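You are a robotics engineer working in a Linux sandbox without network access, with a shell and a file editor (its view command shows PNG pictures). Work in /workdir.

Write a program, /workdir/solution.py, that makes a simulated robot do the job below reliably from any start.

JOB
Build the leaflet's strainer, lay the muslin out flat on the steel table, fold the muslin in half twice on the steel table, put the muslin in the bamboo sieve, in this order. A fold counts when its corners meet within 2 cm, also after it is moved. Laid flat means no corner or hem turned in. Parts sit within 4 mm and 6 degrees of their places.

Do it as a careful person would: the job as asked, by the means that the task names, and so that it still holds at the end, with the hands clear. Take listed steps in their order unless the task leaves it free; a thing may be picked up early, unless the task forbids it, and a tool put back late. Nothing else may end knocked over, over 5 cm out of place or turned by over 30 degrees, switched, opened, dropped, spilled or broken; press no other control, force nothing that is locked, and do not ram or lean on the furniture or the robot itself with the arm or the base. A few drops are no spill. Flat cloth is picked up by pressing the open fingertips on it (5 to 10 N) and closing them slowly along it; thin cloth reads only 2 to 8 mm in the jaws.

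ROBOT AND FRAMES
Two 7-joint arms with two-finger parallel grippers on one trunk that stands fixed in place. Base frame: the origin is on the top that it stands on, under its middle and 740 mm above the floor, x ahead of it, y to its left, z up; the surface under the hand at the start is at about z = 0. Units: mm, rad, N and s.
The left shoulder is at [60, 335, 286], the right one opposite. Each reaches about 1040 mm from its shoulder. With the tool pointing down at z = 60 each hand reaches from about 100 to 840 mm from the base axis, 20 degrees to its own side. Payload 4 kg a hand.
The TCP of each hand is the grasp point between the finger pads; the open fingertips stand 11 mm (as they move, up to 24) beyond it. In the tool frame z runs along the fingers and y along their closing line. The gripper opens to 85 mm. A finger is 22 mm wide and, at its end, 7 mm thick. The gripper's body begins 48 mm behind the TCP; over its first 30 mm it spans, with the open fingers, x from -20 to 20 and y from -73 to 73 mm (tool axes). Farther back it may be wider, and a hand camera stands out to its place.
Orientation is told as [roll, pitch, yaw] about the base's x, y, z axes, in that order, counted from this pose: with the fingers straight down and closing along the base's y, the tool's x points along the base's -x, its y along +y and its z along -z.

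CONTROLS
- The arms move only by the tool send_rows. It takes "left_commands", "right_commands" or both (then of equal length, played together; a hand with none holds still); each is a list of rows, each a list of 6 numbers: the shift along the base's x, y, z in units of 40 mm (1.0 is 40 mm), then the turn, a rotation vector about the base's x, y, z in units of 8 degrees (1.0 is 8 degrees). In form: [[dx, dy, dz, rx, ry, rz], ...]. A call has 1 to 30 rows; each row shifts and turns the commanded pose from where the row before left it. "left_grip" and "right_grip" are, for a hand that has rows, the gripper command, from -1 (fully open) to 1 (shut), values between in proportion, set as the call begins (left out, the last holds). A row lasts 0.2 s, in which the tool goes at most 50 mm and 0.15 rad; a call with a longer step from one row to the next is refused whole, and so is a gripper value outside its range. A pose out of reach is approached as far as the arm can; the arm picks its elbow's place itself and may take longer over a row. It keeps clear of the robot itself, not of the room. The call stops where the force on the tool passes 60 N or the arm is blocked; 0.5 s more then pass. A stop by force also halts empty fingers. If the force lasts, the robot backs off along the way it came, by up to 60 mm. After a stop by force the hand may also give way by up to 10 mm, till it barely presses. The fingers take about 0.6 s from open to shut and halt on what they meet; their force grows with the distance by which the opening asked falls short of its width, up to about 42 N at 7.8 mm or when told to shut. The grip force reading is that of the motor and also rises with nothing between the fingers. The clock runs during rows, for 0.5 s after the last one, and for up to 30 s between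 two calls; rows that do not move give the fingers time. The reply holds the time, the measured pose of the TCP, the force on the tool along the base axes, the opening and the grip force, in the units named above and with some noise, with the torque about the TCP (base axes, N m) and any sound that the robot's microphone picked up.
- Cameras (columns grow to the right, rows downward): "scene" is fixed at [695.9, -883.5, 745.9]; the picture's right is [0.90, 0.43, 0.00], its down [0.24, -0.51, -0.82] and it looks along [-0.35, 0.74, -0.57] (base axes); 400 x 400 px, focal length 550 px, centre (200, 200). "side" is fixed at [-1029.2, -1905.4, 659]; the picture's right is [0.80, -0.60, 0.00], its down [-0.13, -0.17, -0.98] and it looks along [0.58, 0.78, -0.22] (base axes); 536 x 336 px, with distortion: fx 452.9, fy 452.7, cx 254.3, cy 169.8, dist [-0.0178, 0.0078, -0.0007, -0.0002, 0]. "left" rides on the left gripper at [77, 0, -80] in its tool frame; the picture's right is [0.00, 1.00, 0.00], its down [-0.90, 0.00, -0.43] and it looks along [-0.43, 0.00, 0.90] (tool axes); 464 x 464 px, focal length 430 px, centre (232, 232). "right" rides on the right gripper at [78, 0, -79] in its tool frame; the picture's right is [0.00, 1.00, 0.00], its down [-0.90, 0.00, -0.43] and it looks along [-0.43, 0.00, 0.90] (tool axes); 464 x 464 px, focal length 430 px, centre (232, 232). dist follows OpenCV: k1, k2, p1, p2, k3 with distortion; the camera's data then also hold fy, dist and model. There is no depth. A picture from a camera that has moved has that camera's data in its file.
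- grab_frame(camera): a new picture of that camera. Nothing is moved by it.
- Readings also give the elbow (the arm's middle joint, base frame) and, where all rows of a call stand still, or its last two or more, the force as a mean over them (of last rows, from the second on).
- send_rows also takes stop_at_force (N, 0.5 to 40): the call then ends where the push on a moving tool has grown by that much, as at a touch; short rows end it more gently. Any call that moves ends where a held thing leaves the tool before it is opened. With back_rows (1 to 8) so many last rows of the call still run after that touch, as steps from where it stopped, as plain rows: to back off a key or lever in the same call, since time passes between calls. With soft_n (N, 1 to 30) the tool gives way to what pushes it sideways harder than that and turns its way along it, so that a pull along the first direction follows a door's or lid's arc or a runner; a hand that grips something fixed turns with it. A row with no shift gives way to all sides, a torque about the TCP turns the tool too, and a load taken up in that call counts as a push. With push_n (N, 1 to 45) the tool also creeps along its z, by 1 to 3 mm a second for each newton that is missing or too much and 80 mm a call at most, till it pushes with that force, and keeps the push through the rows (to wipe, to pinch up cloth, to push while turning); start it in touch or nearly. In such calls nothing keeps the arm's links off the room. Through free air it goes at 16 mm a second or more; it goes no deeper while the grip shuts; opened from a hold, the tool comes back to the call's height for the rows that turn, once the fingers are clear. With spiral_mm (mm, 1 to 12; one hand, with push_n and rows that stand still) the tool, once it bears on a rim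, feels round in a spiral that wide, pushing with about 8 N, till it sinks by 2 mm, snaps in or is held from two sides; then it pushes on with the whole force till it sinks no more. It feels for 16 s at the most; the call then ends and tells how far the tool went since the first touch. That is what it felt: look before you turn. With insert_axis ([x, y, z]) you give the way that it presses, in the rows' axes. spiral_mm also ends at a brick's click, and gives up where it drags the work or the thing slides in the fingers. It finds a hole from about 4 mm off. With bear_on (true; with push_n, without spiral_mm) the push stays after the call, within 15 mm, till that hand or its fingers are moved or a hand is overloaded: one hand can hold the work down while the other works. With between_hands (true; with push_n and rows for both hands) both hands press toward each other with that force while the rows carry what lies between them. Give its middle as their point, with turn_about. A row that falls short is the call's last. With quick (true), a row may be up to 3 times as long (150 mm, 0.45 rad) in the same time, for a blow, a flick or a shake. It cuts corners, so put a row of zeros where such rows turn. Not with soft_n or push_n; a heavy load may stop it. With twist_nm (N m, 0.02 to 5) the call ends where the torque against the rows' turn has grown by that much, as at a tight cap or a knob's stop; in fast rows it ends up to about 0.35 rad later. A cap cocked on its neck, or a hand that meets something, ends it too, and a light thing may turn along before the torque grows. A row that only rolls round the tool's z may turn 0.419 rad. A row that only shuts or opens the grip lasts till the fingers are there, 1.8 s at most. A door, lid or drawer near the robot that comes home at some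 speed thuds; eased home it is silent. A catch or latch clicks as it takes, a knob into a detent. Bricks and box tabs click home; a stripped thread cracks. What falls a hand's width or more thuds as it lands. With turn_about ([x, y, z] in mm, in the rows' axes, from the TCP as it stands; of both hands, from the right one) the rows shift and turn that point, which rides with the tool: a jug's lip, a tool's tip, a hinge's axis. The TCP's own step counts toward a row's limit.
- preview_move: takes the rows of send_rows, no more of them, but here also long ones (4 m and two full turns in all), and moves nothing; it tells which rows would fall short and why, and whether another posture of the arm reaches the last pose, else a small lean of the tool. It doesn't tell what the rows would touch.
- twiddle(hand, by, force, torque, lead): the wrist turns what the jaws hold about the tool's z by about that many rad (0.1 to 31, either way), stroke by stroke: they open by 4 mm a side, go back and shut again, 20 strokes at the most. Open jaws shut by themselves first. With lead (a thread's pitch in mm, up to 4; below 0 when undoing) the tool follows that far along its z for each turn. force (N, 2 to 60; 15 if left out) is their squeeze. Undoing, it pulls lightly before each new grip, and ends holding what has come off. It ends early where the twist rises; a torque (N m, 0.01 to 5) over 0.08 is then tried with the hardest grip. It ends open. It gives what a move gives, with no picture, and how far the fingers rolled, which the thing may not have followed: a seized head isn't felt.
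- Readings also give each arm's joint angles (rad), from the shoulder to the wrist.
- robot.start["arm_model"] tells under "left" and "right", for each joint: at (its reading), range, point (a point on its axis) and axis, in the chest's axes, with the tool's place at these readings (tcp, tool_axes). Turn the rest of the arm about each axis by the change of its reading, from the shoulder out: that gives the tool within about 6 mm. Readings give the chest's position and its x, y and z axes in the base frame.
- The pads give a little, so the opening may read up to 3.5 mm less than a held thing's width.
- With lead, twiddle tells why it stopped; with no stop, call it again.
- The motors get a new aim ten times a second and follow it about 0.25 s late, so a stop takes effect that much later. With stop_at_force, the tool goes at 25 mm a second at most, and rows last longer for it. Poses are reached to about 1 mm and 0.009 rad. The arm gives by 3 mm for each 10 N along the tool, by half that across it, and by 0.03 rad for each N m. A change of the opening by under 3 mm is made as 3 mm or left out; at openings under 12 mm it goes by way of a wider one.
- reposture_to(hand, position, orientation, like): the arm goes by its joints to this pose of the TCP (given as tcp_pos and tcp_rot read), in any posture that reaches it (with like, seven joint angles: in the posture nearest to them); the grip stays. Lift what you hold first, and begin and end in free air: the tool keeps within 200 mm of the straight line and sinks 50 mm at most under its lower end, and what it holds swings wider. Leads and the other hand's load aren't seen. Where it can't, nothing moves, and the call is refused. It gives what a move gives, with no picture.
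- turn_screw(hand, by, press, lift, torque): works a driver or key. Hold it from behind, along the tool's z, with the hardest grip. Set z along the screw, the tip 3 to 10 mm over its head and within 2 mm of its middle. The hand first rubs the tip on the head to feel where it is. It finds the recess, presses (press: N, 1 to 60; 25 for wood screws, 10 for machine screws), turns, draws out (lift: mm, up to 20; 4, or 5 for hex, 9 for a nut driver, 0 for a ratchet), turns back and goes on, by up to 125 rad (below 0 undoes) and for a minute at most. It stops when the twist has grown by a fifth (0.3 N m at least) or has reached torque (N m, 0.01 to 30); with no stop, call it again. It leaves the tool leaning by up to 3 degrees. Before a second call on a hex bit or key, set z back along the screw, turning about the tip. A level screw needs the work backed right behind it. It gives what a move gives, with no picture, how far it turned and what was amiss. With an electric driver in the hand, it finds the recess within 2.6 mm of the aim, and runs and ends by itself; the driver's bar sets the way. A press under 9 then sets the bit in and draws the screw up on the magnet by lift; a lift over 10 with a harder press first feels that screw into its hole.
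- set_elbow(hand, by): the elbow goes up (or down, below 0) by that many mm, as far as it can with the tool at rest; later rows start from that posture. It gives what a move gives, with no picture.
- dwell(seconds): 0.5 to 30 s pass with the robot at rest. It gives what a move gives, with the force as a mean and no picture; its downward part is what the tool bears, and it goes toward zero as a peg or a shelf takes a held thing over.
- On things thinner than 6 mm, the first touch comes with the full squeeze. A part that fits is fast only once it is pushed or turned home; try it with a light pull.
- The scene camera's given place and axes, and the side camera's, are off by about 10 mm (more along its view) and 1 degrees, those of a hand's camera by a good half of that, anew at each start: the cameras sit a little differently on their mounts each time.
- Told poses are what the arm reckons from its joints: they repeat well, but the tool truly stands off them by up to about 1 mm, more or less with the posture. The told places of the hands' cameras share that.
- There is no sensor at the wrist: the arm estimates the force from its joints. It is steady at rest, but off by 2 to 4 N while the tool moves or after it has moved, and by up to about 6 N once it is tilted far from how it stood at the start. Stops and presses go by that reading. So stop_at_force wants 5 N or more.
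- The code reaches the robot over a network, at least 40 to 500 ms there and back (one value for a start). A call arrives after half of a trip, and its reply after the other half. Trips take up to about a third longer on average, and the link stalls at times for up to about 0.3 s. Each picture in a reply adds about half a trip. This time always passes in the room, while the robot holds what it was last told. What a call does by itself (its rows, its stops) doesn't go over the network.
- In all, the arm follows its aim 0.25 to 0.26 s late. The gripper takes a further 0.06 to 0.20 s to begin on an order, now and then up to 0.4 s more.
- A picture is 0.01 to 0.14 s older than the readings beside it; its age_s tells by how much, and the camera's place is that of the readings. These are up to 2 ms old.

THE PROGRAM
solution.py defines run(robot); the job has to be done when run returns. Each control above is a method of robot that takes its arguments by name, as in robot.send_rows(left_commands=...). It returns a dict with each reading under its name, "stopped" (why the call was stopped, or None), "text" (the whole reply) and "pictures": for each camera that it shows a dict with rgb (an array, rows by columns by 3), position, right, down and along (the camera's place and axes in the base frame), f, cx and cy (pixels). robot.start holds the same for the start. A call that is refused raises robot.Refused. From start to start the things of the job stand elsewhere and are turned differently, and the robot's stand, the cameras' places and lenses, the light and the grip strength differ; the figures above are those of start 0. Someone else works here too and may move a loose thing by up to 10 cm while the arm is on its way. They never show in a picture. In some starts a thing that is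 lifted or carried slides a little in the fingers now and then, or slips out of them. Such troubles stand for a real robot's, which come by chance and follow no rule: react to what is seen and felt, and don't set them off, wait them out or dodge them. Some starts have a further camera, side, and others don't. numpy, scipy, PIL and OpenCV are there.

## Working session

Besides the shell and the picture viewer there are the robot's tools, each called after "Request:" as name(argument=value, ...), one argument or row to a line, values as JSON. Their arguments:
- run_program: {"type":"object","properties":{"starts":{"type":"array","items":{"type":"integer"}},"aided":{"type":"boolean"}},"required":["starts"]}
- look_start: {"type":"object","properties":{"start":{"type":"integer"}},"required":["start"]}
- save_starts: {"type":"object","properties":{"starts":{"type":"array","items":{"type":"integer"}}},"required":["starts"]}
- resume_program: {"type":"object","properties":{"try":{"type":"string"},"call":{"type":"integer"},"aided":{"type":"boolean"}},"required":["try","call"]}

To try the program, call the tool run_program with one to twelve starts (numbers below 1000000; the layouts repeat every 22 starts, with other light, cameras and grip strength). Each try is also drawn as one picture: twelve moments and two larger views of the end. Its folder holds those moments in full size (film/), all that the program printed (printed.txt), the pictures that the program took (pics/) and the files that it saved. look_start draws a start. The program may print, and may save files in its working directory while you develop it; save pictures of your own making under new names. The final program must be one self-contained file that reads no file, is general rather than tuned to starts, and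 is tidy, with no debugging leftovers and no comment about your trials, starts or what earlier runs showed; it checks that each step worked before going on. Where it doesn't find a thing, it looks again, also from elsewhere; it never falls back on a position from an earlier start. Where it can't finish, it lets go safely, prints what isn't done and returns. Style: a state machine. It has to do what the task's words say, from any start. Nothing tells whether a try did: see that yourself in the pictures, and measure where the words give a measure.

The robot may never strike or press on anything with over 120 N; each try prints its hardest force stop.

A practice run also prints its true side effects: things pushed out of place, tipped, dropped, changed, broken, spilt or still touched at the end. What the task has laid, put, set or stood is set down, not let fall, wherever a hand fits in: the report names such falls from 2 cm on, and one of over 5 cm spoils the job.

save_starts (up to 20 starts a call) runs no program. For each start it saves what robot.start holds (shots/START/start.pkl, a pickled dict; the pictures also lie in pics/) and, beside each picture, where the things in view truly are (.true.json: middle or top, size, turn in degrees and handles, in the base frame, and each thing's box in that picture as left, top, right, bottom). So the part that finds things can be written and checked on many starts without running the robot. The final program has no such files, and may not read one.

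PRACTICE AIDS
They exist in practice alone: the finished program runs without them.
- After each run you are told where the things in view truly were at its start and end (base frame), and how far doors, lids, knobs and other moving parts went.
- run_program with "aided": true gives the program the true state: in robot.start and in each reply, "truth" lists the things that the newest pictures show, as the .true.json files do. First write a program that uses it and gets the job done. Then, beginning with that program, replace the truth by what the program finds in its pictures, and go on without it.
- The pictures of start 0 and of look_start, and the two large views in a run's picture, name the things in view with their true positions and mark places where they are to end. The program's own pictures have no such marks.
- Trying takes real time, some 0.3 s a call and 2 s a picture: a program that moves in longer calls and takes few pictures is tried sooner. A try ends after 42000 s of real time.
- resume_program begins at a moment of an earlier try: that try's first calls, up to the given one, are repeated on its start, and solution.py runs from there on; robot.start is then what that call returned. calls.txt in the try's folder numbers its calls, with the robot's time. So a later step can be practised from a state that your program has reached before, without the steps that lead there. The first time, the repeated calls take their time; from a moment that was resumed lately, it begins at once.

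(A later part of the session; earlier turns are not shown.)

```bash
cd /workdir; cat src/60_courses.py src/70_job.py; cat tmp/r_x.py
```

```text
# ---------------------------------------------------------------- courses for the muslin

HEM = 315   # the muslin's side

# The fingertips' way down with hanging cloth: how far beyond the middle of its place, how high, and how far pointing back.
TRAILING = ((-234, 330, 0), (-69, 150, 0), (92, 34, 20), (136, 8, 20))
LAYING = ((-230, 330, 45), (-230, 250, 45), (-150, 185, 38), (-69, 120, 30), (92, 34, 20), (136, 8, 20))
UNFURLING = ((-110, 420, 45), (-110, 350, 45), (0, 190, 35), (175, 34, 20), (215, 8, 20))
DRAPING = ((-170, 175, 45), (-170, 85, 45), (-65, 40, 35), (70, 8, 28))

# The folded muslin's corners are slid over the table's edge and taken there by their faces, with a level hand.
OVERHANG, BITE = 44, 31
FOUR_LAYERS = 2.5   # the least that they read between the fingers
# The fingertips' way up from there, and their way down along a diagonal of the sieve, going backwards.
LIFTING = ((0, -6, -90), (4, 25, -65), (25, 90, -35), (70, 170, -15), (100, 250, 0))
STOWING = ((104, 245, -20), (99, 185, -20), (34, 140, -25), (-31, 75, -30), (-58, 34, -33))


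@dataclass(frozen=True)
class Stack:
    """How to handle the muslin with so many layers."""
    size: tuple
    opening: float   # of the fingers before a pinch
    skim: float      # the height at which a fingertip passes just over it
    pinches: tuple   # at each end of a crease: how far ahead of it, how far inside the edge, and how far leaning out


STACKS = (Stack((HEM, HEM), 35, 2.5, ((1.2, 20, 0), (1.8, 20, 0))),
          Stack((HEM, 154), 50, 4.5, ((-0.5, 25, 9), (1, 17, 21))),
          Stack((154, 154), 30, 4.5, ()))
PROPPED = 5.8   # the opening from which shut fingers stand on a ridge of cloth


def span_of(poses):
    """From the right hand's fingertips to the left hand's."""
    return fingertips(poses["left"]) - fingertips(poses["right"])


def widened(poses, span):
    """The two hands' poses, with their fingertips so far apart."""
    way = span_of(poses)
    return {hand: p + pose(*SIDE[hand] * unit(way) * (span - length(way)) / 2) for hand, p in poses.items()}


def raised(poses, z):
    return {hand: p + pose(z=z) for hand, p in poses.items()}


@dataclass(frozen=True)
class Leeway:
    """How freely the hands may lean from their ideal poses."""
    give: tuple = (45, 45, 35)         # the yaw, pitch and roll that cost as much as a pose at the limit
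    first: tuple = (YAW, PITCH, ROLL)  # the angles that may change at the first pose
    then: tuple = None                 # the give after that, if the hands should keep to their first lean


AT_A_TIP = Leeway(first=(YAW, PITCH))
AT_AN_EDGE = Leeway((22, 40, 35), (PITCH,))
IN_A_FOLD = Leeway((22, 40, 35), (PITCH,), (8, 12, 22))
IN_A_STROKE = Leeway((45, 25, 35))
IN_A_SLIDE = Leeway((1, 40, 1), (PITCH,), (1, 1, 1))
HELD_FLAT = Leeway((8, 8, 30), ())


def plan_course(room, stations, limit=np.inf, leeway=Leeway()):
    """Leans the hands to suit, at each of these poses of their fingertips. Gives the cost and the hands' poses."""
    def leaning(station, leans):
        return {hand: holding(tip + lean) for (hand, tip), lean in zip(station.items(), leans)}

    hands = list(stations[0])
    leans = usual = np.zeros((len(hands), 6))
    give, worst, course = leeway.give, 0.0, []
    for station in stations:
        suited = [station] + stations[-1:] * bool(leeway.then and not course)

        def cost(leans, before=leans):
            return (max(awkwardness(room, leaning(each, leans)) for each in suited)
                    + ((np.vstack([leans - usual, leans - before])[:, 3:] / give) ** 2).sum() / 3)

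        changes = [way * change.reshape(-1, 6) for j, change in enumerate(np.eye(leans.size)) for way in (6, -6)
                   if j % 6 in ((YAW, PITCH, ROLL) if course else leeway.first)]
        least, improving = cost(leans), True
        while improving and least > 0.02:
            improving = False
            for change in changes:
                if (value := cost(leans + change)) < least - 0.003:
                    least, leans, improving = value, leans + change, True
        if len(suited) > 1:
            usual, give = leans, leeway.then
        course.append(leaning(station, leans))
        on_the_way = zip(*(between(course[-2:][0][hand], course[-1][hand], 4) for hand in hands))
        worst = max(worst, least, *(awkwardness(room, dict(zip(hands, pair))) for pair in on_the_way))
        if worst > limit:
            return np.inf, None
    return worst, course


# Which hand takes the left end of a line of cloth, and how each is turned to it.
TWO_HANDED = list(itertools.product((HANDS, HANDS[::-1]), itertools.product((90, 270), repeat=2)))
ONE_HANDED = [([hand], [yaw]) for hand in HANDS for yaw in (90, 270)]


def line(middle, span, splay=0.0):
    """The poses of the left and the right end of a line that lies across this pose, each so far turned outward."""
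    return [placed(middle, pose(0, side * span / 2, 0, side * splay)) for side in (1, -1)]


def plan_line(room, lines, leeway, limit=4.0, holds=TWO_HANDED):
    """The easiest way to hold a line of cloth by its ends and take it through these places: the cost and the course.

    Each place is given as the poses of the line's left and right end.
    """
    best = np.inf, None
    for hold in holds:
        stations = [{} for _ in lines]
        for ends, hand, yaw in zip(zip(*lines), *hold):
            tips = [placed(end, pose(yaw=yaw)) for end in ends]
            for station, tip in zip(stations, tips):
                station[hand] = tip + unwound(hand, tips[0]) - tips[0]
        cost, course = plan_course(room, stations, min(limit, best[0]), leeway)
        if course:
            best = cost, course
    return best


def edge_pose(left, right):
    """The pose midway between two points that has them to its left and its right."""
    return pose(*(left + right)[:2] / 2, 0, heading(left - right) - 90)


@dataclass
class Grasp:
    """Two places for pinching the muslin, in anticlockwise order, each as a pose that points out of the cloth."""
    places: list
    splay: float   # how far they are turned away from each other once the hem between them is straight
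    span: float    # how far apart they are then

    @property
    def leeway(self):
        return AT_A_TIP if self.splay else AT_AN_EDGE


def grasp_tips(a, b, inset):
    return Grasp([pose(*tip.place - inset * tip.outward, 0, heading(tip.outward)) for tip in (a, b)], 45, HEM - 28)


def grasp_hem(points):
    """Pinches square on a hem that runs through these points, near its ends."""
    inset, depth, lean, places = 28, 8.5, 2, []
    for run, side in ((points, -1), (points[::-1], 1)):
        near, place, far = (run[(length(run - run[0]) > inset + more).argmax()] for more in (-10, 0, 25))
        outward = side * across(unit(far - near))
        places.append(pose(*place - depth * outward, 0, heading(outward), lean))
    return Grasp(places, 0, HEM - 2 * inset)


def creases_of(outline, folds):
    """The ends of the lines that halve the cloth. Where it lies skewed, they are turned to share out the miss."""
    corners = outline.corners if folds else outline.extremes
    halves = (corners + np.roll(corners, -1, axis=0)) / 2
    for k in range(0, 4, 1 + folds):
        way = unit(halves[k - 1] - halves[k - 3])
        skew = (halves[k] - halves[k - 2]) @ way
        yield halves[[k, k - 2]] - np.outer((1, -1), 0.15 * skew * way)


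def slide_to(room, outline, outward, places, cost=lambda place: 0):
    """The way of the cloth's middle to where it has room to turn this side to the left, and on to the best of these places."""
    start, turn = pose(*outline.middle, 0, heading(outward)), wrap(90 - heading(outward))
    rim = to_local(start, at_height(outline.points, 5))
    goal = min((pose(*place, 0, start[YAW] + turn) for place in places),
               key=lambda p: cost(p[:2]) + max(0, 1 - room.distances(to_base(p, rim)).min() / 45))
    swept = np.vstack([to_base(pose(yaw=start[YAW] + share * turn), rim[::6]) for share in np.linspace(0, 1, 13)])
    swept = cv2.convexHull(np.float32(swept[:, :2]))[:, 0]
    swept = np.vstack(between(swept, np.roll(swept, 1, axis=0), 5))
    hubs = Grid((200, 0), (480, room.left_edge), 10).points.reshape(-1, 2)
    free = room.distances(at_height(hubs[:, None] + swept, 5).reshape(-1, 3)).reshape(len(hubs), -1).min(axis=1)
    free = np.minimum(free, room.left_edge + 30 - hubs[:, 1] - swept[:, 1].max())
    hub = hubs[(np.minimum(free, 35) - (length(hubs - goal[:2]) + length(hubs - start[:2])) / 20).argmax()]
    return [start, pose(*hub, 0, start[YAW]), pose(*hub, 0, goal[YAW]), goal]


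def slide_to_edge(room, outline, corner):
    """The way to where this corner juts over the table's edge."""
    y = room.left_edge + OVERHANG - length(corner - outline.middle)
    return slide_to(room, outline, corner - outline.middle, [(x, y) for x in (360, 340, 320, 300)])


def slide_to_hands(room, outline, outward):
    """The way to where the hands can come close together on the doubled cloth."""
    def cost(place):
        ends = {"left": pose(53, 0, 0, 180, -9), "right": pose(-60, 0, 0, 360, -21)}
        return awkwardness(room, {hand: holding(pose(*place) + end) for hand, end in ends.items()}) + length(place - [360, 200]) / 1000

    return slide_to(room, outline, outward, Grid((260, 160), (390, room.left_edge - 185), 20).points.reshape(-1, 2), cost)


def along(frame, path):
    """The poses of a path that is given by distance ahead, height and tilt."""
    return [placed(frame, pose(ahead, 0, z)) + pose(pitch=tilt) for ahead, z, tilt in path]


def plan_stowing(room, corner, sieve):
    """The course for lifting the muslin by this corner and laying it along a diagonal of the sieve."""
    up = along(pose(corner[0], corner[1] - BITE, 0, -90), LIFTING)
    down = along(pose(*sieve[:2], sieve[2] + 4, wrap(sieve[YAW], 90) - 45), STOWING)
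    path = [*up, *between(up[-1] + pose(z=80), down[0], 4), *down[1:]]
    return plan_line(room.without(PAN, BATTEN, SIEVE), [[p] for p in path], HELD_FLAT, holds=ONE_HANDED[:2])[1]


def trailing(start, middle, angle, path):
    """The way of a line of cloth up till it hangs free, over to a lane and down into it."""
    lane = pose(*middle, 0, start[YAW] + wrap(angle - start[YAW]))
    down = along(lane, path)
    up = start + pose(z=down[0][2])
    return [up, *between(up, down[0], 1 + int(abs(lane[YAW] - start[YAW]) / 35)), *down[1:]]


def lanes_in(room):
    """For each direction of laying, the cost and the best place for the muslin's middle."""
    middles, half = Grid((220, -60), (460, 300), 10).points.reshape(-1, 2), HEM / 2
    rim = half * np.array([p for p in itertools.product(np.linspace(-1, 1, 9), repeat=2) if 1 in np.abs(p)])
    corners = half * box_corners([(-1, 1)] * 2)
    lanes = []
    for angle in range(0, 360, 15):
        def laid(points):
            return middles[:, None] + points @ axes_of(pose(yaw=angle))[:2, :2].T

        def free(points, z):
            return room.distances(at_height(laid(points), z).reshape(-1, 3)).reshape(len(middles), -1)

        needs = ((free(rim, 10), 55, 45), (free(corners, 10), 70, 45), (free(rim, 160), 110, 55),
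                 (free(rim - [90, 0], 10), 25, 65), (room.left_edge - laid(corners)[..., 1], 50, 35),
                 (length(laid(corners) - SHOULDER["left"][:2]), 230, 90))
        costs = sum((np.maximum(margin - distances.min(axis=1), 0) / scale) ** 2 for distances, margin, scale in needs)
        costs += (length(middles - [360, 0]) / 900) ** 2
        lanes.append((costs.min(), angle, middles[costs.argmin()], TRAILING))
    for x in range(270, 381, 20):
        middle = np.array([x, room.left_edge - 200])
        free = room.distances(at_height(middle + rim, 10)).min()
        if free > 12:
            lanes.append((abs(x - 301) / 1e5 - 1.5 + (max(0, 55 - free) / 45) ** 2, 270, middle, LAYING))
    return lanes


def shortfall(outline):
    """By how much each of the outline's sides is too short."""
    return np.maximum(HEM - outline.sides, 0)


def strokes_for(outline, diagonal):
    """Strokes (end, direction, length) out to each corner that is turned in or too near its neighbour."""
    corners, missing = outline.corners, shortfall(outline)
    for k, dent in enumerate(outline.dents):
        hems, strokes = unit(corners[k] - corners[[(k + 1) % 4, k - 1]]), []
        for hem, other, short in zip(hems, hems[::-1], missing[[k, k - 1]]):
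            if short > 16 or dent > 12 and not diagonal:
                strokes.append((corners[k] - max(14, dent) * other + (15 + short) * hem, hem, min(2 * (dent + short) + 55, 150)))
        if diagonal and dent > 12:
            yield corners[k] + 8 * hems.sum(axis=0), unit(hems.sum(axis=0)), np.clip(2 * dent + 50, 75, 150)
        yield from strokes


def holds_for(corners, start, outward):
    """The best places for holding the cloth with these corners down against a stroke from this start."""
    places = (start - back * outward + side * aside * across(outward)
              for aside in (0, 40, 70, 100) for back in (140, 180, 110, 85, 60, 35) for side in (1, -1)[:1 + bool(aside)]
              if np.hypot(back, aside) > 80)
    return [place for place in places if cv2.pointPolygonTest(np.float32(corners), place.tolist(), True) > 20][:5]


def hem_cost(outline, a, b):
    """Low where the outline between two tips looks like a whole hem between two corners."""
    span = length(b.place - a.place)
    bulge = (outline.stretch(a, b) - a.place) @ -across(unit(b.place - a.place))
    return (max(HEM - 10 - span, 4 * (span - HEM - 5), 0) / 100 + bulge.max() / 30 - bulge.min() / 100
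            + sum(max(tip.angle - 92, (tip.angle - 92) / 6) for tip in (a, b)) / 40)


# ---------------------------------------------------------------- the state machine

State = Enum("State", "SURVEY INSPECT ADD_BATTEN ADD_SIEVE ASSESS LAY_OUT SMOOTH SHIFT TURN FOLD UNFOLD "
                      "SQUARE PRESS CHECK_CORNERS STOW VERIFY RETRIEVE DONE")


class Job:
    """Each state's action gives the next state. A setback leads to the state's fallback, which looks again."""

    def __init__(self, robot):
        self.robot, self.room = robot, Room()
        self.arms = Arms(robot, self.room)
        self.strainer = Strainer(self.arms, self.room)
        self.muslin = None
        self.built = self.laid_flat = False
        self.after_inspection = State.ASSESS
        # For each state: its action, its fallback, and how often it may be entered.
        self.states = {
            State.SURVEY: (self.survey, State.SURVEY, 3),
            State.INSPECT: (self.inspect, State.INSPECT, 36),
            State.ADD_BATTEN: (self.add_batten, State.INSPECT, 16),
            State.ADD_SIEVE: (self.add_sieve, State.INSPECT, 8),
            State.ASSESS: (self.assess, State.VERIFY, 180),
            State.LAY_OUT: (self.lay_out, State.ASSESS, 30),
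            State.SMOOTH: (self.smooth, State.ASSESS, 30),
            State.SHIFT: (self.shift, State.ASSESS, 10),
            State.TURN: (self.turn, State.ASSESS, 10),
            State.FOLD: (self.fold, State.ASSESS, 40),
            State.UNFOLD: (self.unfold, State.ASSESS, 10),
            State.SQUARE: (self.square, State.ASSESS, 25),
            State.PRESS: (self.press, State.ASSESS, 25),
            State.CHECK_CORNERS: (self.check_corners, State.SHIFT, 25),
            State.STOW: (self.stow, State.VERIFY, 10),
            State.VERIFY: (self.verify, State.VERIFY, 20),
            State.RETRIEVE: (self.retrieve, State.VERIFY, 6)}

    def run(self):
        state, entries = State.SURVEY, Counter()
        while state is not State.DONE:
            action, fallback, limit = self.states[state]
            entries[state] += 1
            if entries[state] > limit:
                break
            note('STATE', state.name)
            try:
                state = action()
            except OutOfReach as setback:
                note('SETBACK', setback)
                print(f"{state.name}: {setback}")
                state = State.SHIFT
            except (Setback, self.robot.Refused, cv2.error) as setback:
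                note('SETBACK', setback)
                print(f"{state.name}: {setback}")
                state = fallback
                with suppress(Setback, self.robot.Refused):
                    self.arms.settle()
        with suppress(Setback, self.robot.Refused):
            self.arms.settle()
        print("Done." if state is State.DONE else "Not done: " + ", ".join(self.steps_left()) + ".")

    def steps_left(self):
        steps = {"building the strainer": self.built, "laying the muslin out flat": self.laid_flat,
                 "folding the muslin twice": self.laid_flat and self.muslin.folds == 2, "putting the muslin in the sieve": False}
        return [step for step, done in steps.items() if not done]

    @property
    def sieve(self):
        return self.strainer.parts[SIEVE][0]

    def survey(self):
        self.strainer.survey()
        return State.INSPECT

    def inspect(self):
        strainer = self.strainer
        strainer.inspect_pan()
        note('pan', strainer.pan.pose, [(p.pose, round(p.match, 2)) for k in SEATS for p in strainer.parts[k]], true('pan'), true('sieve'))
        self.built = not strainer.free_seats(SIEVE)
        if not self.built:
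            self.after_inspection = State.VERIFY if self.muslin else State.ASSESS
            return State.ADD_BATTEN if strainer.free_seats(BATTEN) and not strainer.parts[SIEVE] else State.ADD_SIEVE
        self.muslin, strainer.tolerance = self.muslin or Muslin(self.arms, self.room), 4.0
        keep(self)
        return self.after_inspection

    def add_batten(self):
        self.strainer.add(BATTEN)
        return State.INSPECT

    def add_sieve(self):
        self.strainer.add(SIEVE)
        return State.INSPECT

    def assess(self):
        """Looks at the muslin and chooses what it needs. After a fold that has gone wrong it is laid out anew."""
        muslin = self.muslin
        muslin.look()
        if muslin.outline.points[:, 1].max() > self.room.left_edge - 10:
            return State.SHIFT
        if muslin.folds and muslin.cover < 1.35:
            return self.assess_fold()
        muslin.folds = 0
        if muslin.is_in_shape() and muslin.is_neat():
            self.laid_flat = True
            return State.FOLD
        return State.SMOOTH if muslin.is_in_shape() and muslin.yields_to_smoothing() else State.LAY_OUT

    def assess_fold(self):
        muslin = self.muslin
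        if not muslin.is_in_shape() or muslin.folds == 1 and not muslin.is_halved():
            return State.UNFOLD
        if muslin.folds == 1:
            return State.TURN if abs(wrap(muslin.facing - 180)) > 20 else State.FOLD
        if muslin.presses < muslin.squarings:
            return State.PRESS
        return State.CHECK_CORNERS if muslin.squarings > muslin.short_bites else State.SQUARE

    def lay_out(self):
        self.muslin.lay_out()
        return State.ASSESS

    def smooth(self):
        self.muslin.smooth()
        return State.ASSESS

    def shift(self):
        self.muslin.shift()
        return State.ASSESS

    def turn(self):
        self.muslin.turn()
        return State.ASSESS

    def fold(self):
        self.muslin.fold()
        return State.ASSESS

    def unfold(self):
        self.muslin.unfold()
        return State.ASSESS

    def square(self):
        self.muslin.square()
        return State.ASSESS

    def press(self):
        self.muslin.press()
        return State.ASSESS

    def check_corners(self):
        if not self.muslin.is_quartered():
            return State.SQUARE if self.muslin.yields_to_squaring() else State.UNFOLD
        self.after_inspection = State.STOW
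        return State.INSPECT

    def stow(self):
        self.muslin.stow(self.sieve)
        return State.VERIFY

    def verify(self):
        if not self.muslin.look_into(self.sieve):
            return State.ASSESS
        self.after_inspection = State.DONE
        return State.INSPECT if self.muslin.lies_folded_in(self.sieve) else State.RETRIEVE

    def retrieve(self):
        self.muslin.retrieve(self.sieve)
        return State.VERIFY


def run(robot):
    Job(robot).run()
def closeups(M,hand,corner,z,tag):
    arms=M.arms; u=unit(corner-M.outline.middle)
    p=arms.viewpoint(hand,at_height(corner-12*u,z),200,heading(u)+np.array([180,225,135,90,270,0]),[0])
    p=p+pose(*-25*direction(p[YAW])*0)
    for k,s in enumerate((-25,25)):
        q=p+pose(*s*across(direction(p[YAW])))
        if k==0: arms.travel({hand:q},WIDE_OPEN)
        else: arms.move({hand:q},rest=2)
        arms.look(hand); note('CU',tag,true('muslin'))
def probe(self,course):
    arms, ((hand, p),) = self.arms, course[0].items()
    beside, deep = (placed(p, pose(z=back)) for back in (40, -10))
    arms.travel({hand: beside + pose(z=130)}, 74)
    arms.move({hand: beside - pose(z=11)}, step=25, rest=2)
    arms.move({hand: deep - pose(z=11)}, step=8, stop_at_force=9)
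    arms.shift([hand], (0, 0, 11), rest=0)
    arms.grip([hand], 16)
    out=[]
    for bite in range(31,-6,-4):
        arms.move({hand: placed(p,pose(z=BITE-bite))}, step=4)
        arms.grip([hand], 0, rest=1); out.append(arms.opening(hand))
        if bite==31:
            arms.look(hand); T=[t for t in Spy.truth if t['name']=='muslin']; f=fingertips(arms.pose(hand))
            C=T and [(int(c[1]-f[1]),int(c[0]-f[0]),int(c[2])) for c in T[0]['own_corners']]
        arms.grip([hand], 14)
        if out[-1]<.45: break
    note('PROFILE',out,C)
    arms.grip([hand],74); arms.move({hand: beside}); arms.look(hand); note('after',true('muslin'))
    arms.move({hand: beside+pose(z=130)})
def run(robot):
  global LIFTING,FOUR_LAYERS
  try:
    k=int(np.sum(robot.start['pictures']['scene']['rgb'][::50,::50]))
    var=dict(l=int(k%4>0)); V.update(var); note('VAR',var); FOUR_LAYERS=1.5
    if V['l']: LIFTING=((0,-6,-90),(4,25,-90),(35,100,-90),(90,190,-85),(100,230,-45),(100,250,0))
    job=Job(Spy(robot)); a,f,n=job.states[State.ASSESS]; done=[]
    cl=Muslin.clamp
    def clamp(self,course): probe(self,course); cl(self,course)
    Muslin.clamp=clamp
    def assess():
        s=a(); M=job.muslin
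        if done: return State.DONE
        if s is State.CHECK_CORNERS:
            done.append(1); M.unevenness; M.corner_gap(); closeups(M,'left',M.loose_corner,5,'table')
            return State.STOW
        if M.folds==2 and s is not State.UNFOLD: return s
        if M.folds==1 and s is State.UNFOLD and M.is_in_shape(): note('FORCED'); return State.TURN if abs(wrap(M.facing - 180)) > 20 else State.FOLD
        if M.folds==0 and M.is_in_shape() and (s is State.LAY_OUT and M.cover>.9 and M.outline.dents.max()<23 or time.time()-_T0>1500): note('FLATFORCED'); return State.FOLD
        if s is State.UNFOLD or time.time()-_T0>(1600 if M.folds==0 else 2400): return State.DONE
        return s
    def verify():
        M=job.muslin
        if M.look_into(job.sieve):
            closeups(M,'right',max(M.outline.extremes,key=np.array([-1,1]).dot),110,'sieve')
        return State.DONE
    job.states[State.VERIFY]=(verify,State.DONE,1)
    job.states[State.ASSESS]=(assess,f,70); job.run()
  except Exception as e: note(traceback.format_exc()); print('EXC',e)
```

```bash
cd /workdir; cat src/40_motion.py src/shim.py; cat tmp/r_full.py tools/mk.sh tools/final.sh; cat tmp/edge.py
```

```text
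# ---------------------------------------------------------------- room and reach

SHOULDER = {hand: np.array([60.0, 335.0 * SIDE[hand], 286.0]) for hand in HANDS}
UPPER_ARM, FOREARM, HAND_LENGTH = 421, 314, 310
WIDE_OPEN, PINCH_OPENING = 85, 36
FINGER_WIDTH = 22
FINGERTIPS = 24   # how far the shut fingertips stand beyond the grasp point
PARKED = {"left": pose(400, 420, 320, 150), "right": pose(400, -440, 320, 210)}
ASIDE = pose(300, -640, 420, 150)   # the right hand's place while the left one is over the pan


def holding(tip):
    """The hand's pose in which its fingertips have this pose, with their lowest edge at its height."""
    edge = np.abs(axes_of(tip)[2, :2]) @ [11, 8]
    return pose(*to_base(tip, [0, 0, FINGERTIPS]) + [0, 0, edge], *tip[3:])


def tip_of(p):
    """The other way round."""
    return 2 * p - holding(p)


def fingertips(p):
    return to_base(p, [0, 0, -FINGERTIPS])[:2]


def hand_balls(p, opening):
    """Balls (x, y, z, radius) that fill a hand, its camera and its wrist."""
    finger = opening / 2
    balls = [(-78, 0, 100, 20), (45, 0, 105, 24), (0, 0, 125, 40), (0, 0, 175, 38), (0, 0, 225, 38),
             (0, 0, 275, 48), (0, 0, 310, 55)]
    for side in (-1, 1):
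        balls += [(-55, 28 * side, 155, 26), (0, 48 * side, 72, 22), (0, (finger + 18) * side, 32, 17),
                  (0, (finger + 2) * side, -6, 10)]
    balls = np.array(balls, float)
    return np.column_stack([to_base(p, balls[:, :3]), balls[:, 3]])


def gap(balls, others):
    return (length(balls[:, None, :3] - others[:, :3]) - balls[:, None, 3] - others[:, 3]).min()


def wrist_of(hand, p):
    """Where the wrist is, from the shoulder."""
    return to_base(p, [0, 0, HAND_LENGTH]) - SHOULDER[hand]


def unwound(hand, p):
    """The pose with its yaw counted within the one turn that the wrist can make."""
    bearing = heading(wrist_of(hand, p))
    return pose(*p[:3], bearing + (p[3] - bearing) % 360, *p[4:])


def forearm_to(wrist):
    """The forearm's direction, with the elbow up."""
    reach = length(wrist)
    bend = np.clip((FOREARM ** 2 + reach ** 2 - UPPER_ARM ** 2) / (2 * FOREARM * reach), -1, 1)
    slope = np.arcsin(wrist[2] / reach) - np.arccos(bend)
    return np.append(unit(wrist[:2]) * np.cos(slope), np.sin(slope))


def arm_balls(hand, p, opening):
    """Balls that fill an arm and its hand, with room for the elbow to drift."""
    wrist = wrist_of(hand, p)
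    elbow = wrist - FOREARM * forearm_to(wrist)
    points = np.vstack([between(wrist, elbow, 4), between(elbow, 0.5 * elbow, 2)])
    return np.vstack([hand_balls(p, opening), np.column_stack([points + SHOULDER[hand], (60, 66, 72, 76, 62, 55)])])


def strain(hand, p):
    """0 where the arm takes this pose with ease, 1 or more at its limits."""
    wrist = wrist_of(hand, p)
    reach, out = length(wrist), length(wrist[:2])
    kink = np.degrees(np.arccos(np.clip(-forearm_to(wrist) @ axes_of(p)[:, 2], -1, 1)))
    twist = abs(p[3] - heading(wrist) - 180)
    return max(0.0, (300 - reach) / 45, (reach - 680) / 42, (270 - out) / 110, (kink - 95) / 20,
               (twist - 140) / 30, (abs(heading(wrist)) - 80) / 30)


class Room:
    """What the hands have to keep clear of."""

    POSTS = ((0, 0, 62, 120), (0, 0, 35, 800), (60, 330, 50, 340), (60, -330, 50, 340))  # x, y, radius, height

    def __init__(self):
        self.wall, self.right_edge, self.left_edge = np.inf, -np.inf, np.inf
        self.things = []

    def without(self, *shapes):
        room = copy.copy(self)
        room.things = [thing for thing in self.things if thing.shape not in shapes]
        return room

    def distances(self, points, ignore=()):
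        """From each point to the nearest obstacle other than the table top."""
        nearest = self.wall - points[:, 0]
        for x, y, radius, height in self.POSTS:
            nearest = np.minimum(nearest, np.maximum(length(points[:, :2] - [x, y]) - radius, points[:, 2] - height))
        for thing in self.things:
            if thing not in ignore:
                local = to_local(thing.pose, points)
                for low, high in np.transpose(thing.shape.boxes, (0, 2, 1)):
                    beyond = np.maximum(low - local, local - high)
                    nearest = np.minimum(nearest, length(np.maximum(beyond, 0)) + np.minimum(beyond.max(axis=1), 0))
        return nearest

    def solids(self):
        """The corners of everything that may block a view."""
        ring = direction(np.arange(0, 360, 30)).T
        posts = [np.vstack([at_height([x, y] + radius * ring, z) for z in (0, min(height, 340))])
                 for x, y, radius, height in self.POSTS]
        return posts + [thing.solids(4)[0] if thing.shape is LEAFLET else np.vstack(thing.solids(4)) for thing in self.things]

    def clearance(self, balls, ignore=()):
        return (self.distances(balls[:, :3], ignore) - balls[:, 3]).min()


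def awkwardness(room, poses, ignore=()):
    """Near 0 where the hands take these poses with ease and in the clear, over 1 at the limit."""
    cost, bodies = 0.0, []
    for hand, p in poses.items():
        balls = arm_balls(hand, p, PINCH_OPENING)
        radii = balls[:, 3]
        off_table = np.where(radii > 10, np.maximum(balls[:, 2], balls[:, 1] - room.left_edge), np.inf)
        free = np.minimum(room.distances(balls[:, :3], ignore), off_table) - radii
        cost += strain(hand, p) ** 4 + 7 * max(0, 1 - (free / np.clip(1.3 * radii - 5, 12, 32)).min()) ** 2
        bodies.append(balls)
    if len(poses) > 1:
        crossed = (poses["right"] - poses["left"])[1]
        cost += (max(0, 35 - gap(*bodies)) / 18) ** 2 + (max(0, crossed) / 200) ** 2
    return cost


def find_way(start, goal, clear, moving):
    """Waypoints for a pair of hands: straight, else over the top, else where branches from both ends meet."""
    if clear(start, goal):
        return [goal]
    trees = [[start]], [[goal]]
    for rise in (0, 70, 150):
        up, over = start.copy(), goal.copy()
        up[:, 2] = over[:, 2] = np.maximum(start, goal)[:, 2] + rise * moving[:, 0]
        if clear(start, up) and clear(goal, over):
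            if clear(up, over):
                return [up, over, goal]
            trees[0].append([start, up])
            trees[1].append([goal, over])
    chance = np.random.default_rng(0)
    for k in range(2500):
        near, far = trees[k % 2], trees[1 - k % 2]
        branch = near[int(len(near) * chance.random() ** 2)]
        stride = chance.normal(size=(2, 6)) * pose(70, 70, 60, 25) * chance.random()
        node = branch[-1] + chance.random((2, 6)) ** 3 * (far[0][0] - branch[-1]) + moving * stride
        if clear(branch[-1], node):
            near.append(branch + [node])
            other = min(far, key=lambda other: length(other[-1] - node).sum() * (1 + chance.random()))
            if clear(node, other[-1]):
                way, kept = (near[-1] + other[::-1])[::1 - 2 * (k % 2)], [0]
                while kept[-1] < len(way) - 1:
                    reached = (j for j in range(len(way) - 1, kept[-1] + 1, -1) if clear(way[kept[-1]], way[j]))
                    kept.append(next(reached, kept[-1] + 1))
                return [way[j] for j in kept[1:]]
    return None


def eye_pose(target, distance, yaw, tilt=0.0):
    """The hand's pose in which its camera looks at the target, so far tilted from straight down."""
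    p = pose(yaw=yaw, pitch=25.5 - tilt)
    p[:3] = to_base(pose(*target, yaw, -tilt), [0, 0, distance]) - axes_of(p) @ [-77, 0, 80]
    return p


# ---------------------------------------------------------------- the arms

class Slipped(Setback):
    """What a hand held has left it."""


class Arms:
    def __init__(self, robot, room):
        self.robot, self.room = robot, room
        self.readings = robot.start
        self.mounts = {hand: pose() for hand in HANDS}
        self.casts = {}
        self.last_yaw = {hand: 180.0 for hand in HANDS}

    def pose(self, hand):
        roll, pitch, yaw = np.degrees(self.readings[hand + "_tcp_rot"])
        yaw = self.last_yaw[hand] + wrap(yaw - self.last_yaw[hand])
        return pose(*self.readings[hand + "_tcp_pos"], yaw, pitch, roll)

    def opening(self, hand):
        return self.readings[hand + "_gripper_width"]

    def force(self, hand):
        return np.array(self.readings[hand + "_contact_force"], float)

    def balls(self, hand):
        return hand_balls(self.pose(hand), self.opening(hand))

    def play(self, paths, grips=None, despite_slips=False, **options):
        """Takes the hands through their poses, one a row. Tells whether a touch ended it early."""
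        options.update({hand + "_grip": 1 - 2 * opening / WIDE_OPEN for hand, opening in (grips or {}).items()})
        done, aims = 0, {hand: self.pose(hand) for hand in paths}
        while done < max(map(len, paths.values())):
            commands = {}
            for hand, path in paths.items():
                poses = np.vstack([aims[hand], path[done:done + 30]])
                turns = Rotation.from_matrix([axes_of(b) @ axes_of(a).T for a, b in zip(poses, poses[1:])])
                rows = np.hstack([np.diff(poses[:, :3], axis=0) / 40, turns.as_rotvec(degrees=True) / 8])
                commands[hand + "_commands"], aims[hand] = rows.tolist(), poses[-1]
            self.readings = self.robot.send_rows(**commands, **options)
            stopped = self.readings["stopped"]
            row = re.search(r"stopped in row (\d+)", self.readings["text"])
            done += int(row[1]) if row else 30
            self.last_yaw.update({hand: path[:done][-1][YAW] for hand, path in paths.items()})
            if stopped and "left the tool" in stopped:
                if not despite_slips:
                    raise Slipped(stopped)
                aims = {hand: self.pose(hand) for hand in paths}
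                paths = {hand: [*between(aims[hand], path[:done][-1], 3), *path[done:]] for hand, path in paths.items()}
                done = 0
            elif stopped:
                if "near the other arm" in stopped or not options.keys() & {"stop_at_force", "spiral_mm"}:
                    raise Setback(stopped)
                return True
        return False

    def move(self, routes, step=45.0, grips=None, rest=1, **options):
        """Moves each hand in straight lines through its pose or poses, `step` mm a row."""
        routes = {hand: np.vstack([self.pose(hand), route]) for hand, route in routes.items()}
        paths = {hand: [] for hand in routes}
        for k in range(1, max(map(len, routes.values()))):
            legs = {hand: route[[min(k - 1, len(route) - 1), min(k, len(route) - 1)]] for hand, route in routes.items()}
            count = max(max(length((b - a)[:3]) / step, length((b - a)[3:]) / max(7.5, step / 6)) for a, b in legs.values())
            for hand, (a, b) in legs.items():
                paths[hand].extend(between(a, b, int(count) + 1))
        return self.play({hand: path + path[-1:] * rest for hand, path in paths.items()}, grips, **options)

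    def shift(self, hands, by, **options):
        return self.move({hand: self.pose(hand) + pose(*by) for hand in hands}, **options)

    def grip(self, hands, opening, **options):
        self.shift(hands, (0, 0, 0), grips={hand: opening for hand in hands}, **{"rest": 0, **options})

    def route(self, goals, opening=None, load=None, ignore=()):
        """For each of these hands, the poses by which it gets to its goal in the clear, with the balls of its load."""
        start = np.array([self.pose(hand) for hand in HANDS])
        goal = np.array([goals.get(hand, p) for hand, p in zip(HANDS, start)])

        def trouble(pair):
            bodies, values = [], []
            for hand, p in zip(HANDS, pair):
                balls = arm_balls(hand, p, opening if hand in goals and opening else self.opening(hand))
                if hand in goals and load is not None:
                    balls = np.vstack([balls, np.column_stack([to_base(p, load[:, :3]), load[:, 3]])])
                if hand in goals:
                    values += [15 - self.room.clearance(balls, ignore), 70 - (balls[:, 2] - balls[:, 3]).min(),
                               30 * (strain(hand, p) - 0.9)]
                bodies.append(balls)
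            return np.array(values + [20 - gap(*bodies)])

        ends = [(end, np.maximum(trouble(end), 0) + 2) for end in (start, goal)]

        def limits(pair):
            """Only near its ends may the way be as tight as they are."""
            return np.max([tight if length((pair - end)[:, :3]).max() < 90 else np.minimum(tight, 10) for end, tight in ends], axis=0)

        def clear(a, b):
            pairs = between(a, b, int(length(b - a).max() / 20) + 1)
            return all((trouble(pair) < limits(pair)).all() for pair in itertools.chain(pairs[::-5], pairs))

        way = find_way(start, goal, clear, np.array([[hand in goals] for hand in HANDS]))
        if way is None:
            raise Setback("there is no clear way for the hands")
        return {hand: [pair[HANDS.index(hand)] for pair in way] for hand in goals}

    def travel(self, goals, opening=None):
        """Takes empty hands through free air, and straightens an arm whose elbow has drifted on the way."""
        grips = None if opening is None else {hand: opening for hand in goals}
        self.move(self.route(goals, opening), grips=grips, rest=2)
        for hand, goal in goals.items():
            awry = abs(self.readings[hand + "_joint angles"][2]) > 0.9 or length(self.pose(hand) - goal) > 8
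            balls = self.balls(hand)
            if awry and goal[2] > 200 and min(self.room.clearance(balls), gap(balls, self.balls(OTHER[hand]))) > 90:
                with suppress(self.robot.Refused):
                    self.reposture(hand, goal)
        self.check_arrival(goals)

    def check_arrival(self, goals, within=8):
        for hand, goal in goals.items():
            if length(self.pose(hand) - goal) > within:
                raise Setback(f"the {hand} hand fell short of its place")

    def reposture(self, hand, p):
        """Goes to a pose in free air, with the elbow up and the wrist unwound."""
        bearing = heading(wrist_of(hand, p))
        like = [-SIDE[hand] * np.radians(bearing), 0.2, 0, 1.6, 0, 1.3, -SIDE[hand] * np.radians(p[3] - bearing - 180)]
        self.readings = self.robot.reposture_to(hand=hand, position=p[:3].tolist(), like=[float(v) for v in like],
                                                orientation=np.radians(wrap(p[:2:-1])).tolist())
        self.last_yaw[hand] = p[3]

    def park(self, *hands):
        away = {hand: PARKED[hand] for hand in hands if length(self.pose(hand) - PARKED[hand]) > 8}
        if away:
            self.travel(away)

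    def drag(self, hand, path, opening):
        """Presses the fingertips on what lies under them in the first of these poses, and slides it through the others."""
        self.park(OTHER[hand])
        self.travel({hand: path[0] + pose(z=90)}, opening)
        self.move({hand: path[0] + pose(z=30)}, rest=0)
        self.move({hand: path[0] + pose(z=4)}, step=10, stop_at_force=9)
        self.shift([hand], (0, 0, 0), rest=6, push_n=7)
        self.move({hand: self.pose(hand) + np.subtract(path[1:], path[0])}, step=10, push_n=7, despite_slips=True)
        self.shift([hand], (0, 0, 90), step=25, despite_slips=True)

    def settle(self):
        """Sets down whatever the hands hold, well within the table's edge, and takes them out of the way."""
        holders = [hand for hand in HANDS if 0.4 < self.opening(hand) < 22]
        if holders:
            inward = min(0, self.room.left_edge - 180 - max(self.pose(hand)[1] for hand in holders))
            self.shift(holders, (0, inward, 0), step=25, despite_slips=True)
            self.shift(holders, (0, 0, 28 - min(self.pose(hand)[2] for hand in holders)), step=10,
                       stop_at_force=9, despite_slips=True)
            self.grip(holders, PINCH_OPENING, rest=1)
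        low = [hand for hand in HANDS if self.pose(hand)[2] < 200]
        if low:
            self.shift(low, (0, 0, 70), step=25)
        self.park(*HANDS)

    def viewpoint(self, hand, target, distance, yaws=range(0, 360, 30), tilts=(0, 12, 25)):
        """The easiest pose for looking at the target, from nearer if need be. The first of the tilts is preferred."""
        def cost(p):
            balls = hand_balls(p, WIDE_OPEN)
            tight = max(0, 30 - self.room.clearance(balls), 50 - gap(balls, self.balls(OTHER[hand])))
            return (3 * strain(hand, p) ** 2 + tight / 10 + abs(p[3] - self.pose(hand)[3]) / 400
                    + abs(p[4] - poses[0][4]) / 60)

        for nearer in range(0, 121, 30):
            poses = [unwound(hand, eye_pose(target, distance - nearer, yaw, tilt)) for tilt in tilts for yaw in yaws]
            best = min(poses, key=cost)
            if strain(hand, best) < 0.85:
                break
        return best

    def look(self, hand):
        picture = self.robot.grab_frame(camera=hand)["pictures"][hand]
        view = View(picture, hand, self.mounts[hand], self.casts.get(hand))
        for box in finger_boxes(self.opening(hand)):
            view.hide(to_base(self.pose(hand), box_corners(box)))
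        for *centre, radius in self.balls(OTHER[hand]):
            view.hide(centre + box_corners([(-radius, radius)] * 3) @ view.told_axes.T)
        return view

    def look_from(self, viewpoints):
        self.travel(viewpoints, WIDE_OPEN)
        return [self.look(hand) for hand in viewpoints]

    def look_at(self, hand, *where, **how):
        return self.look_from({hand: self.viewpoint(hand, *where, **how)})[0]

# ---- practice shim
import re, pickle, time, builtins, traceback, sys
np.set_printoptions(precision=1,suppress=True,linewidth=250)
_f=open('log.txt','w'); _T0=time.time()
class Spy:
    n=0; t=0; truth={}
    def __init__(s,r):
        s.r=r; s.Refused=r.Refused; s.start=r.start
        if 'left_tcp_pos' not in s.start: s.start=r.dwell(seconds=0.5)
        s.last=s.start
    def __getattr__(s,name):
        def call(**k):
            r=getattr(s.r,name)(**k); Spy.n+=1
            if r.get('truth'): Spy.truth=r['truth']
            if name=='grab_frame':
                fr=sys._getframe(1).f_locals.get('self')
                pickle.dump(dict(r,arms={a:b for a,b in s.last.items() if a!='pictures'},mounts=getattr(fr,'mounts',None),casts=getattr(fr,'casts',{})),open(f'p{Spy.n:03d}.pkl','wb'))
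            elif 'left_tcp_pos' in r:
                s.last=r; Spy.t=r['t']
                extra=[l for l in r['text'].split('\n') if not l.startswith(('left_','right_','t:','chest','left joints','right joints')) and 'as much as was asked' not in l]
                if extra or name!='send_rows': note('   !',name,str(extra)[:260])
            return r
        return call
def note(*a): builtins.print(f'[{Spy.n} t{Spy.t:.0f} r{time.time()-_T0:.0f}]',*[round(float(x),2) if isinstance(x,(float,np.floating)) else re.sub(r'(\.\d\d)\d+',r'\1',re.sub(r'np.float\d+|array|\n','',str(x))) for x in a],file=_f,flush=True)
def true(name):
    return [(t['centre'],t['yaw'],t['tilt']) if name!='muslin' else (np.array(t['own_corners'],int).tolist(),t['top_z'],t['lies_open'],sorted(round(float(length(np.subtract(a,b)))) for a,b in itertools.combinations(t['own_corners'],2))) for t in Spy.truth if name in t['name'] and 'centre' in t]
def rel(name,poses,way,corners):
    T=[t['own_corners'] for t in Spy.truth if t['name']=='muslin']
    if not T: return
    C=np.array(T[0]); out=[]
    for h,p in poses.items():
        f=fingertips(p); o=across(way)*np.sign((f-corners.mean(axis=0))@across(way))
        out+=[f"{h[0]}{i}({(q[:2]-f)@way:.0f},{(q[:2]-f)@o:.0f},{q[2]:.0f})" for i,q in enumerate(C) if length(q[:2]-f)<110]
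    note('rel',name,*out)
def snap(arms,name,poses):
    if Spy.truth and V.get('snap'):
        for cam in ['scene']+list(poses):
            arms.robot.grab_frame(camera=cam); T=[t for t in Spy.truth if t['name']=='muslin']
            if T: break
        if T and len(poses)==2:
            F=edge_pose(fingertips(poses['left']),fingertips(poses['right'])); F[2]=tip_of(poses['left'])[2]*(name in 'uh')
            if abs(wrap(F[YAW]-270))>90: F[YAW]+=180
            note('snap',name,np.round(to_local(F,T[0]['own_corners'])).astype(int).tolist(),[arms.opening(h) for h in HANDS])
def keep(job):
    arms,S,room=job.arms,job.strainer,job.room; note('BUILT')
    pickle.dump(dict(mounts=arms.mounts,casts=arms.casts,leaflet=S.leaflet.pose,pan=S.pan.pose,sieve=S.parts[SIEVE][0].pose,table=(room.wall,room.right_edge,room.left_edge)),open('state.pk','wb'))
V=dict(flip=0,edge=0.5,press=0)
def run(robot):
  try:
    k=int(np.sum(robot.start['pictures']['scene']['rgb'][::50,::50]))
    var=dict(); V.update(var); note('VAR',var)
    job=Job(Spy(robot)); a,f,n=job.states[State.ASSESS]
    def assess():
        s=a(); M=job.muslin
        if time.time()-_T0>(5500 if M.folds==0 else 6800): print('TIME LIMIT'); return State.DONE
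        return s
    job.states[State.ASSESS]=(assess,f,70); job.run()
  except Exception as e: note(traceback.format_exc()); print('EXC',e)
#!/bin/bash
cd /workdir; cat src/[1-7]*.py src/shim.py "$@" > solution.py; python3 -c "import solution"
#!/bin/bash
cd /workdir; cat src/[1-7]*.py | grep -Ev '^\s*(note|snap|rel|keep)\(' > solution.py; python3 -c "import solution"; python3 -m pyflakes solution.py 2>/dev/null; grep -nE "\b(note|snap|rel|keep|true)\(|V\[" solution.py; wc solution.py
exec(open('/workdir/tools/lib.py').read())
import json,os
f=lambda a:str(np.round(a).astype(int).tolist()).replace(' ','')
G=lambda C:'%.0f/%.0f'%(length((C[:,None]-C)[...,:2]).max(),length(C[:,None]-C).max())
for d in sorted(sum((glob.glob(f'/workdir/runs/{a}*') for a in sys.argv[1:]),[])):
    if not os.path.exists(d+'/state.pk'): continue
    room=room_of(d); s=None
    for l in open(d+'/log.txt'):
        b=l.split('] ',1)[-1]; m=re.search(r'\[\[[-\d, \[\]]*?\]\]',b)
        if b.startswith('LOOK') and m: C0=np.array(json.loads(m[0]),float)
        if b.startswith('slid'):
            n=int(l[1:].split()[0]); T=[t for t in pickle.load(open(f'{d}/p{n-1:03d}.pkl','rb'))['truth'] if t['name']=='muslin']; C=np.array(T[0]['own_corners']); C=C[np.argsort(C[:,2])]
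            s=f"{d[-3:]}@{n} {G(C0)} edge {G(C)} "+f(C[:,1:]-[room.left_edge,0])
        if b.startswith('pinched') and s: s+=' g'+b[9:12]
        if b.startswith('END') and s and m: print(s,'end',G(np.array(json.loads(m[0]),float))); s=None
```

```bash
cd /workdir; ls runs | tail -14; for d in runs/101*; do echo $d; grep -h -E "PROFILE|VAR|^.*END|pinched" $d/printed.txt $d/*.txt 2>/dev/null | grep -E "PROFILE|VAR" | sort -u| cut -c1-250; done; cat tmp/j3.py; cat tmp/gap.py
```

```text
100_start259
100_start262
101_start260
101_start261
101_start263
101_start264
101_start265
101_start266
101_start267
101_start268
101_start269
101_start270
101_start271
101_start272
runs/101_start260
[0 t0 r0] VAR {'l': 1}
[377 t867 r2108] PROFILE [2.7, 2.3, 2.1, 1.7, 1.3, 1.3, 0.0] [(17, 10, 2), (16, 9, 1), (24, -3, 2), (16, 18, 1)]
runs/101_start261
[0 t0 r0] VAR {'l': 0}
[385 t858 r2213] PROFILE [2.4, 2.0, 2.0, 2.0, 1.6, 1.6, 0.8, 0.0] [(2, -4, 2), (7, -8, 3), (25, 11, 3), (24, 2, 2)]
runs/101_start263
[0 t0 r0] VAR {'l': 1}
[308 t623 r1435] PROFILE [2.8, 2.8, 2.8, 2.8, 2.4, 2.0, 1.6, 0.0] [(30, 5, 2), (27, 0, 3), (28, 2, 3), (24, 12, 1)]
runs/101_start264
[0 t0 r0] VAR {'l': 1}
[326 t769 r1704] PROFILE [6.9, 2.8, 2.8, 2.4, 2.0, 1.5, 1.5, 1.5, 0.0] [(18, -6, 3), (26, -2, 0), (29, 11, 1), (12, -6, 1)]
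runs/101_start265
[0 t0 r0] VAR {'l': 1}
[416 t963 r2294] PROFILE [2.9, 2.3, 2.0, 1.6, 1.6, 0.0] [(-7, 36, 8), (1, -9, 2), (18, 5, 2), (-1, 10, 1)]
runs/101_start266
[0 t0 r0] VAR {'l': 1}
[381 t801 r1892] PROFILE [3.3, 3.3, 3.3, 2.7, 2.4, 2.1, 1.5, 0.0] [(27, 9, 4), (29, 1, 3), (26, 3, 2), (9, 5, 2)]
runs/101_start267
[0 t0 r0] VAR {'l': 1}
[373 t1002 r2326] PROFILE [2.8, 3.7, 3.7, 3.2, 2.1, 1.6, 1.2, 0.0] [(27, 0, 2), (7, 8, 2), (22, 4, 4), (25, 3, 3)]
runs/101_start268
[0 t0 r0] VAR {'l': 1}
[373 t839 r1681] PROFILE [3.2, 2.9, 2.9, 2.3, 2.0, 1.6, 1.6, 0.0] [(27, 4, 2), (20, 0, 2), (22, -1, 3), (18, 11, 2)]
runs/101_start269
[0 t0 r0] VAR {'l': 0}
[389 t1007 r2519] PROFILE [2.3, 2.0, 2.0, 2.0, 1.7, 1.7, 1.2, 0.0] [(23, -4, 2), (18, 14, 1), (25, 7, 2), (-22, -2, 4)]
runs/101_start270
[0 t0 r0] VAR {'l': 0}
[361 t879 r2167] PROFILE [3.2, 3.2, 2.8, 2.8, 2.0, 2.0, 1.5, 0.0] [(24, 5, 1), (14, 0, 2), (28, 3, 2), (28, 3, 3)]
runs/101_start271
[0 t0 r0] VAR {'l': 1}
[384 t892 r2142] PROFILE [2.0, 2.4, 1.5, 1.5, 1.2, 0.0] [(14, 19, -1), (9, 12, 2), (20, -8, 2), (-14, 21, 1)]
runs/101_start272
[0 t0 r0] VAR {'l': 1}
[475 t1248 r2619] PROFILE [2.9, 2.9, 2.3, 2.0, 1.6, 1.6, 1.3, 1.6, 0.0] [(32, -2, 2), (24, 3, 1), (13, -6, 1), (18, 16, 1)]
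exec(open('tools/lib.py').read())
import re,os,ast
rows=[]
cache='tmp/j3.pk'; C=pickle.load(open(cache,'rb')) if os.path.exists(cache) else {}
for d in sorted(sum([glob.glob('runs/'+a+'*') for a in sys.argv[1:]],[])):
    if d not in C:
        C[d]=[]; st=None; last=None
        for l in open(d+'/log.txt'):
            m=re.search(r'STATE (\w+)',l)
            if m and m[1] not in('ASSESS','CHECK_CORNERS'): st=m[1]
            m=re.match(r'\[(\d+) .*LOOK (\d+) ([\d.]+) .*?\[\((\[\[.*?\]\])',l)
            if m and .2<float(m[3])<.3 and st=='PRESS':
                room=room_of(d); n=int(m[1]); fs=[f for f in sorted(glob.glob(d+'/p*.pkl'),key=lambda f:int(f.split('/p')[-1][:-4])) if int(f.split('/p')[-1][:-4])<=n][-int(m[2]):]
                o=find_cloth([loadc(f,room) for f in fs],room); T=np.array(ast.literal_eval(m[4]),float)
                e=o.extremes; ex=length(np.roll(e,-1,0)-e)-np.tile(STACKS[2].size,2); pr=ex+np.roll(ex,1); fan=pr-np.roll(pr,2)/2
                k=length(e-T[:,:2].mean(0)).argmin(); u=unit(e[k]-o.middle); bl=2*(e[k]@u-(o.points@u).max())
                fr=(o.points@u).max(); w=[np.ptp(o.points[o.points@u>fr-q]@across(u))-2*q for q in (10,20,30)]
                last=dict(d=d[5:],n=n,ex=ex.max(),fan=fan.max(),fk=fan[k],bl=bl,w=w,dent=o.dents.max(),rise=-1,t2=max(length(a[:2]-b[:2]) for a,b in itertools.combinations(T,2)),t3=max(length(a-b) for a,b in itertools.combinations(T,2)),r=np.ptp(T[:,:2]@u),t=np.ptp(T[:,:2]@across(u)),z=np.ptp(T[:,2]),end=-1)
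                C[d].append(last)
            m=re.search(r'RISE ([\d.]+)',l)
            if m and last: last['rise']=float(m[1])
            m=re.search(r'END \(.*, (\d+)\]\)\]',l)
            if m and last and last['end']<0: last['end']=int(m[1])
    rows+=C[d]
pickle.dump(C,open(cache,'wb'))
for r in sorted(rows,key=lambda r:r['fan']):
    if r['r']<28: print('%s@%d ex%3.0f fan%3.0f fk%3.0f bl%3.0f w%s dent%3.0f rise%3.0f | r%3.0f t%3.0f z%3.0f  %2.0f/%2.0f end %d %s'%(r['d'].replace('_start','.'),r['n'],r['ex'],r['fan'],r['fk'],r['bl'],' '.join('%2.0f'%x for x in r['w']),r['dent'],r['rise'],r['r'],r['t'],r['z'],r['t2'],r['t3'],r['end'],'***'*bool(r['t3']>19.5 or r['end']>20)))
import sys,ast,itertools,numpy as np
for l in sys.stdin:
    s,c=l.split(' ',1); C=np.array(ast.literal_eval(c),float); n=np.linalg.norm
    print(s,'plane %.1f  3-D %.1f  neighbours %.1f'%(max(n((a-b)[:2]) for a,b in itertools.combinations(C,2)),max(n(a-b) for a,b in itertools.combinations(C,2)),n(C-np.roll(C,1,0),axis=1).max()))
```

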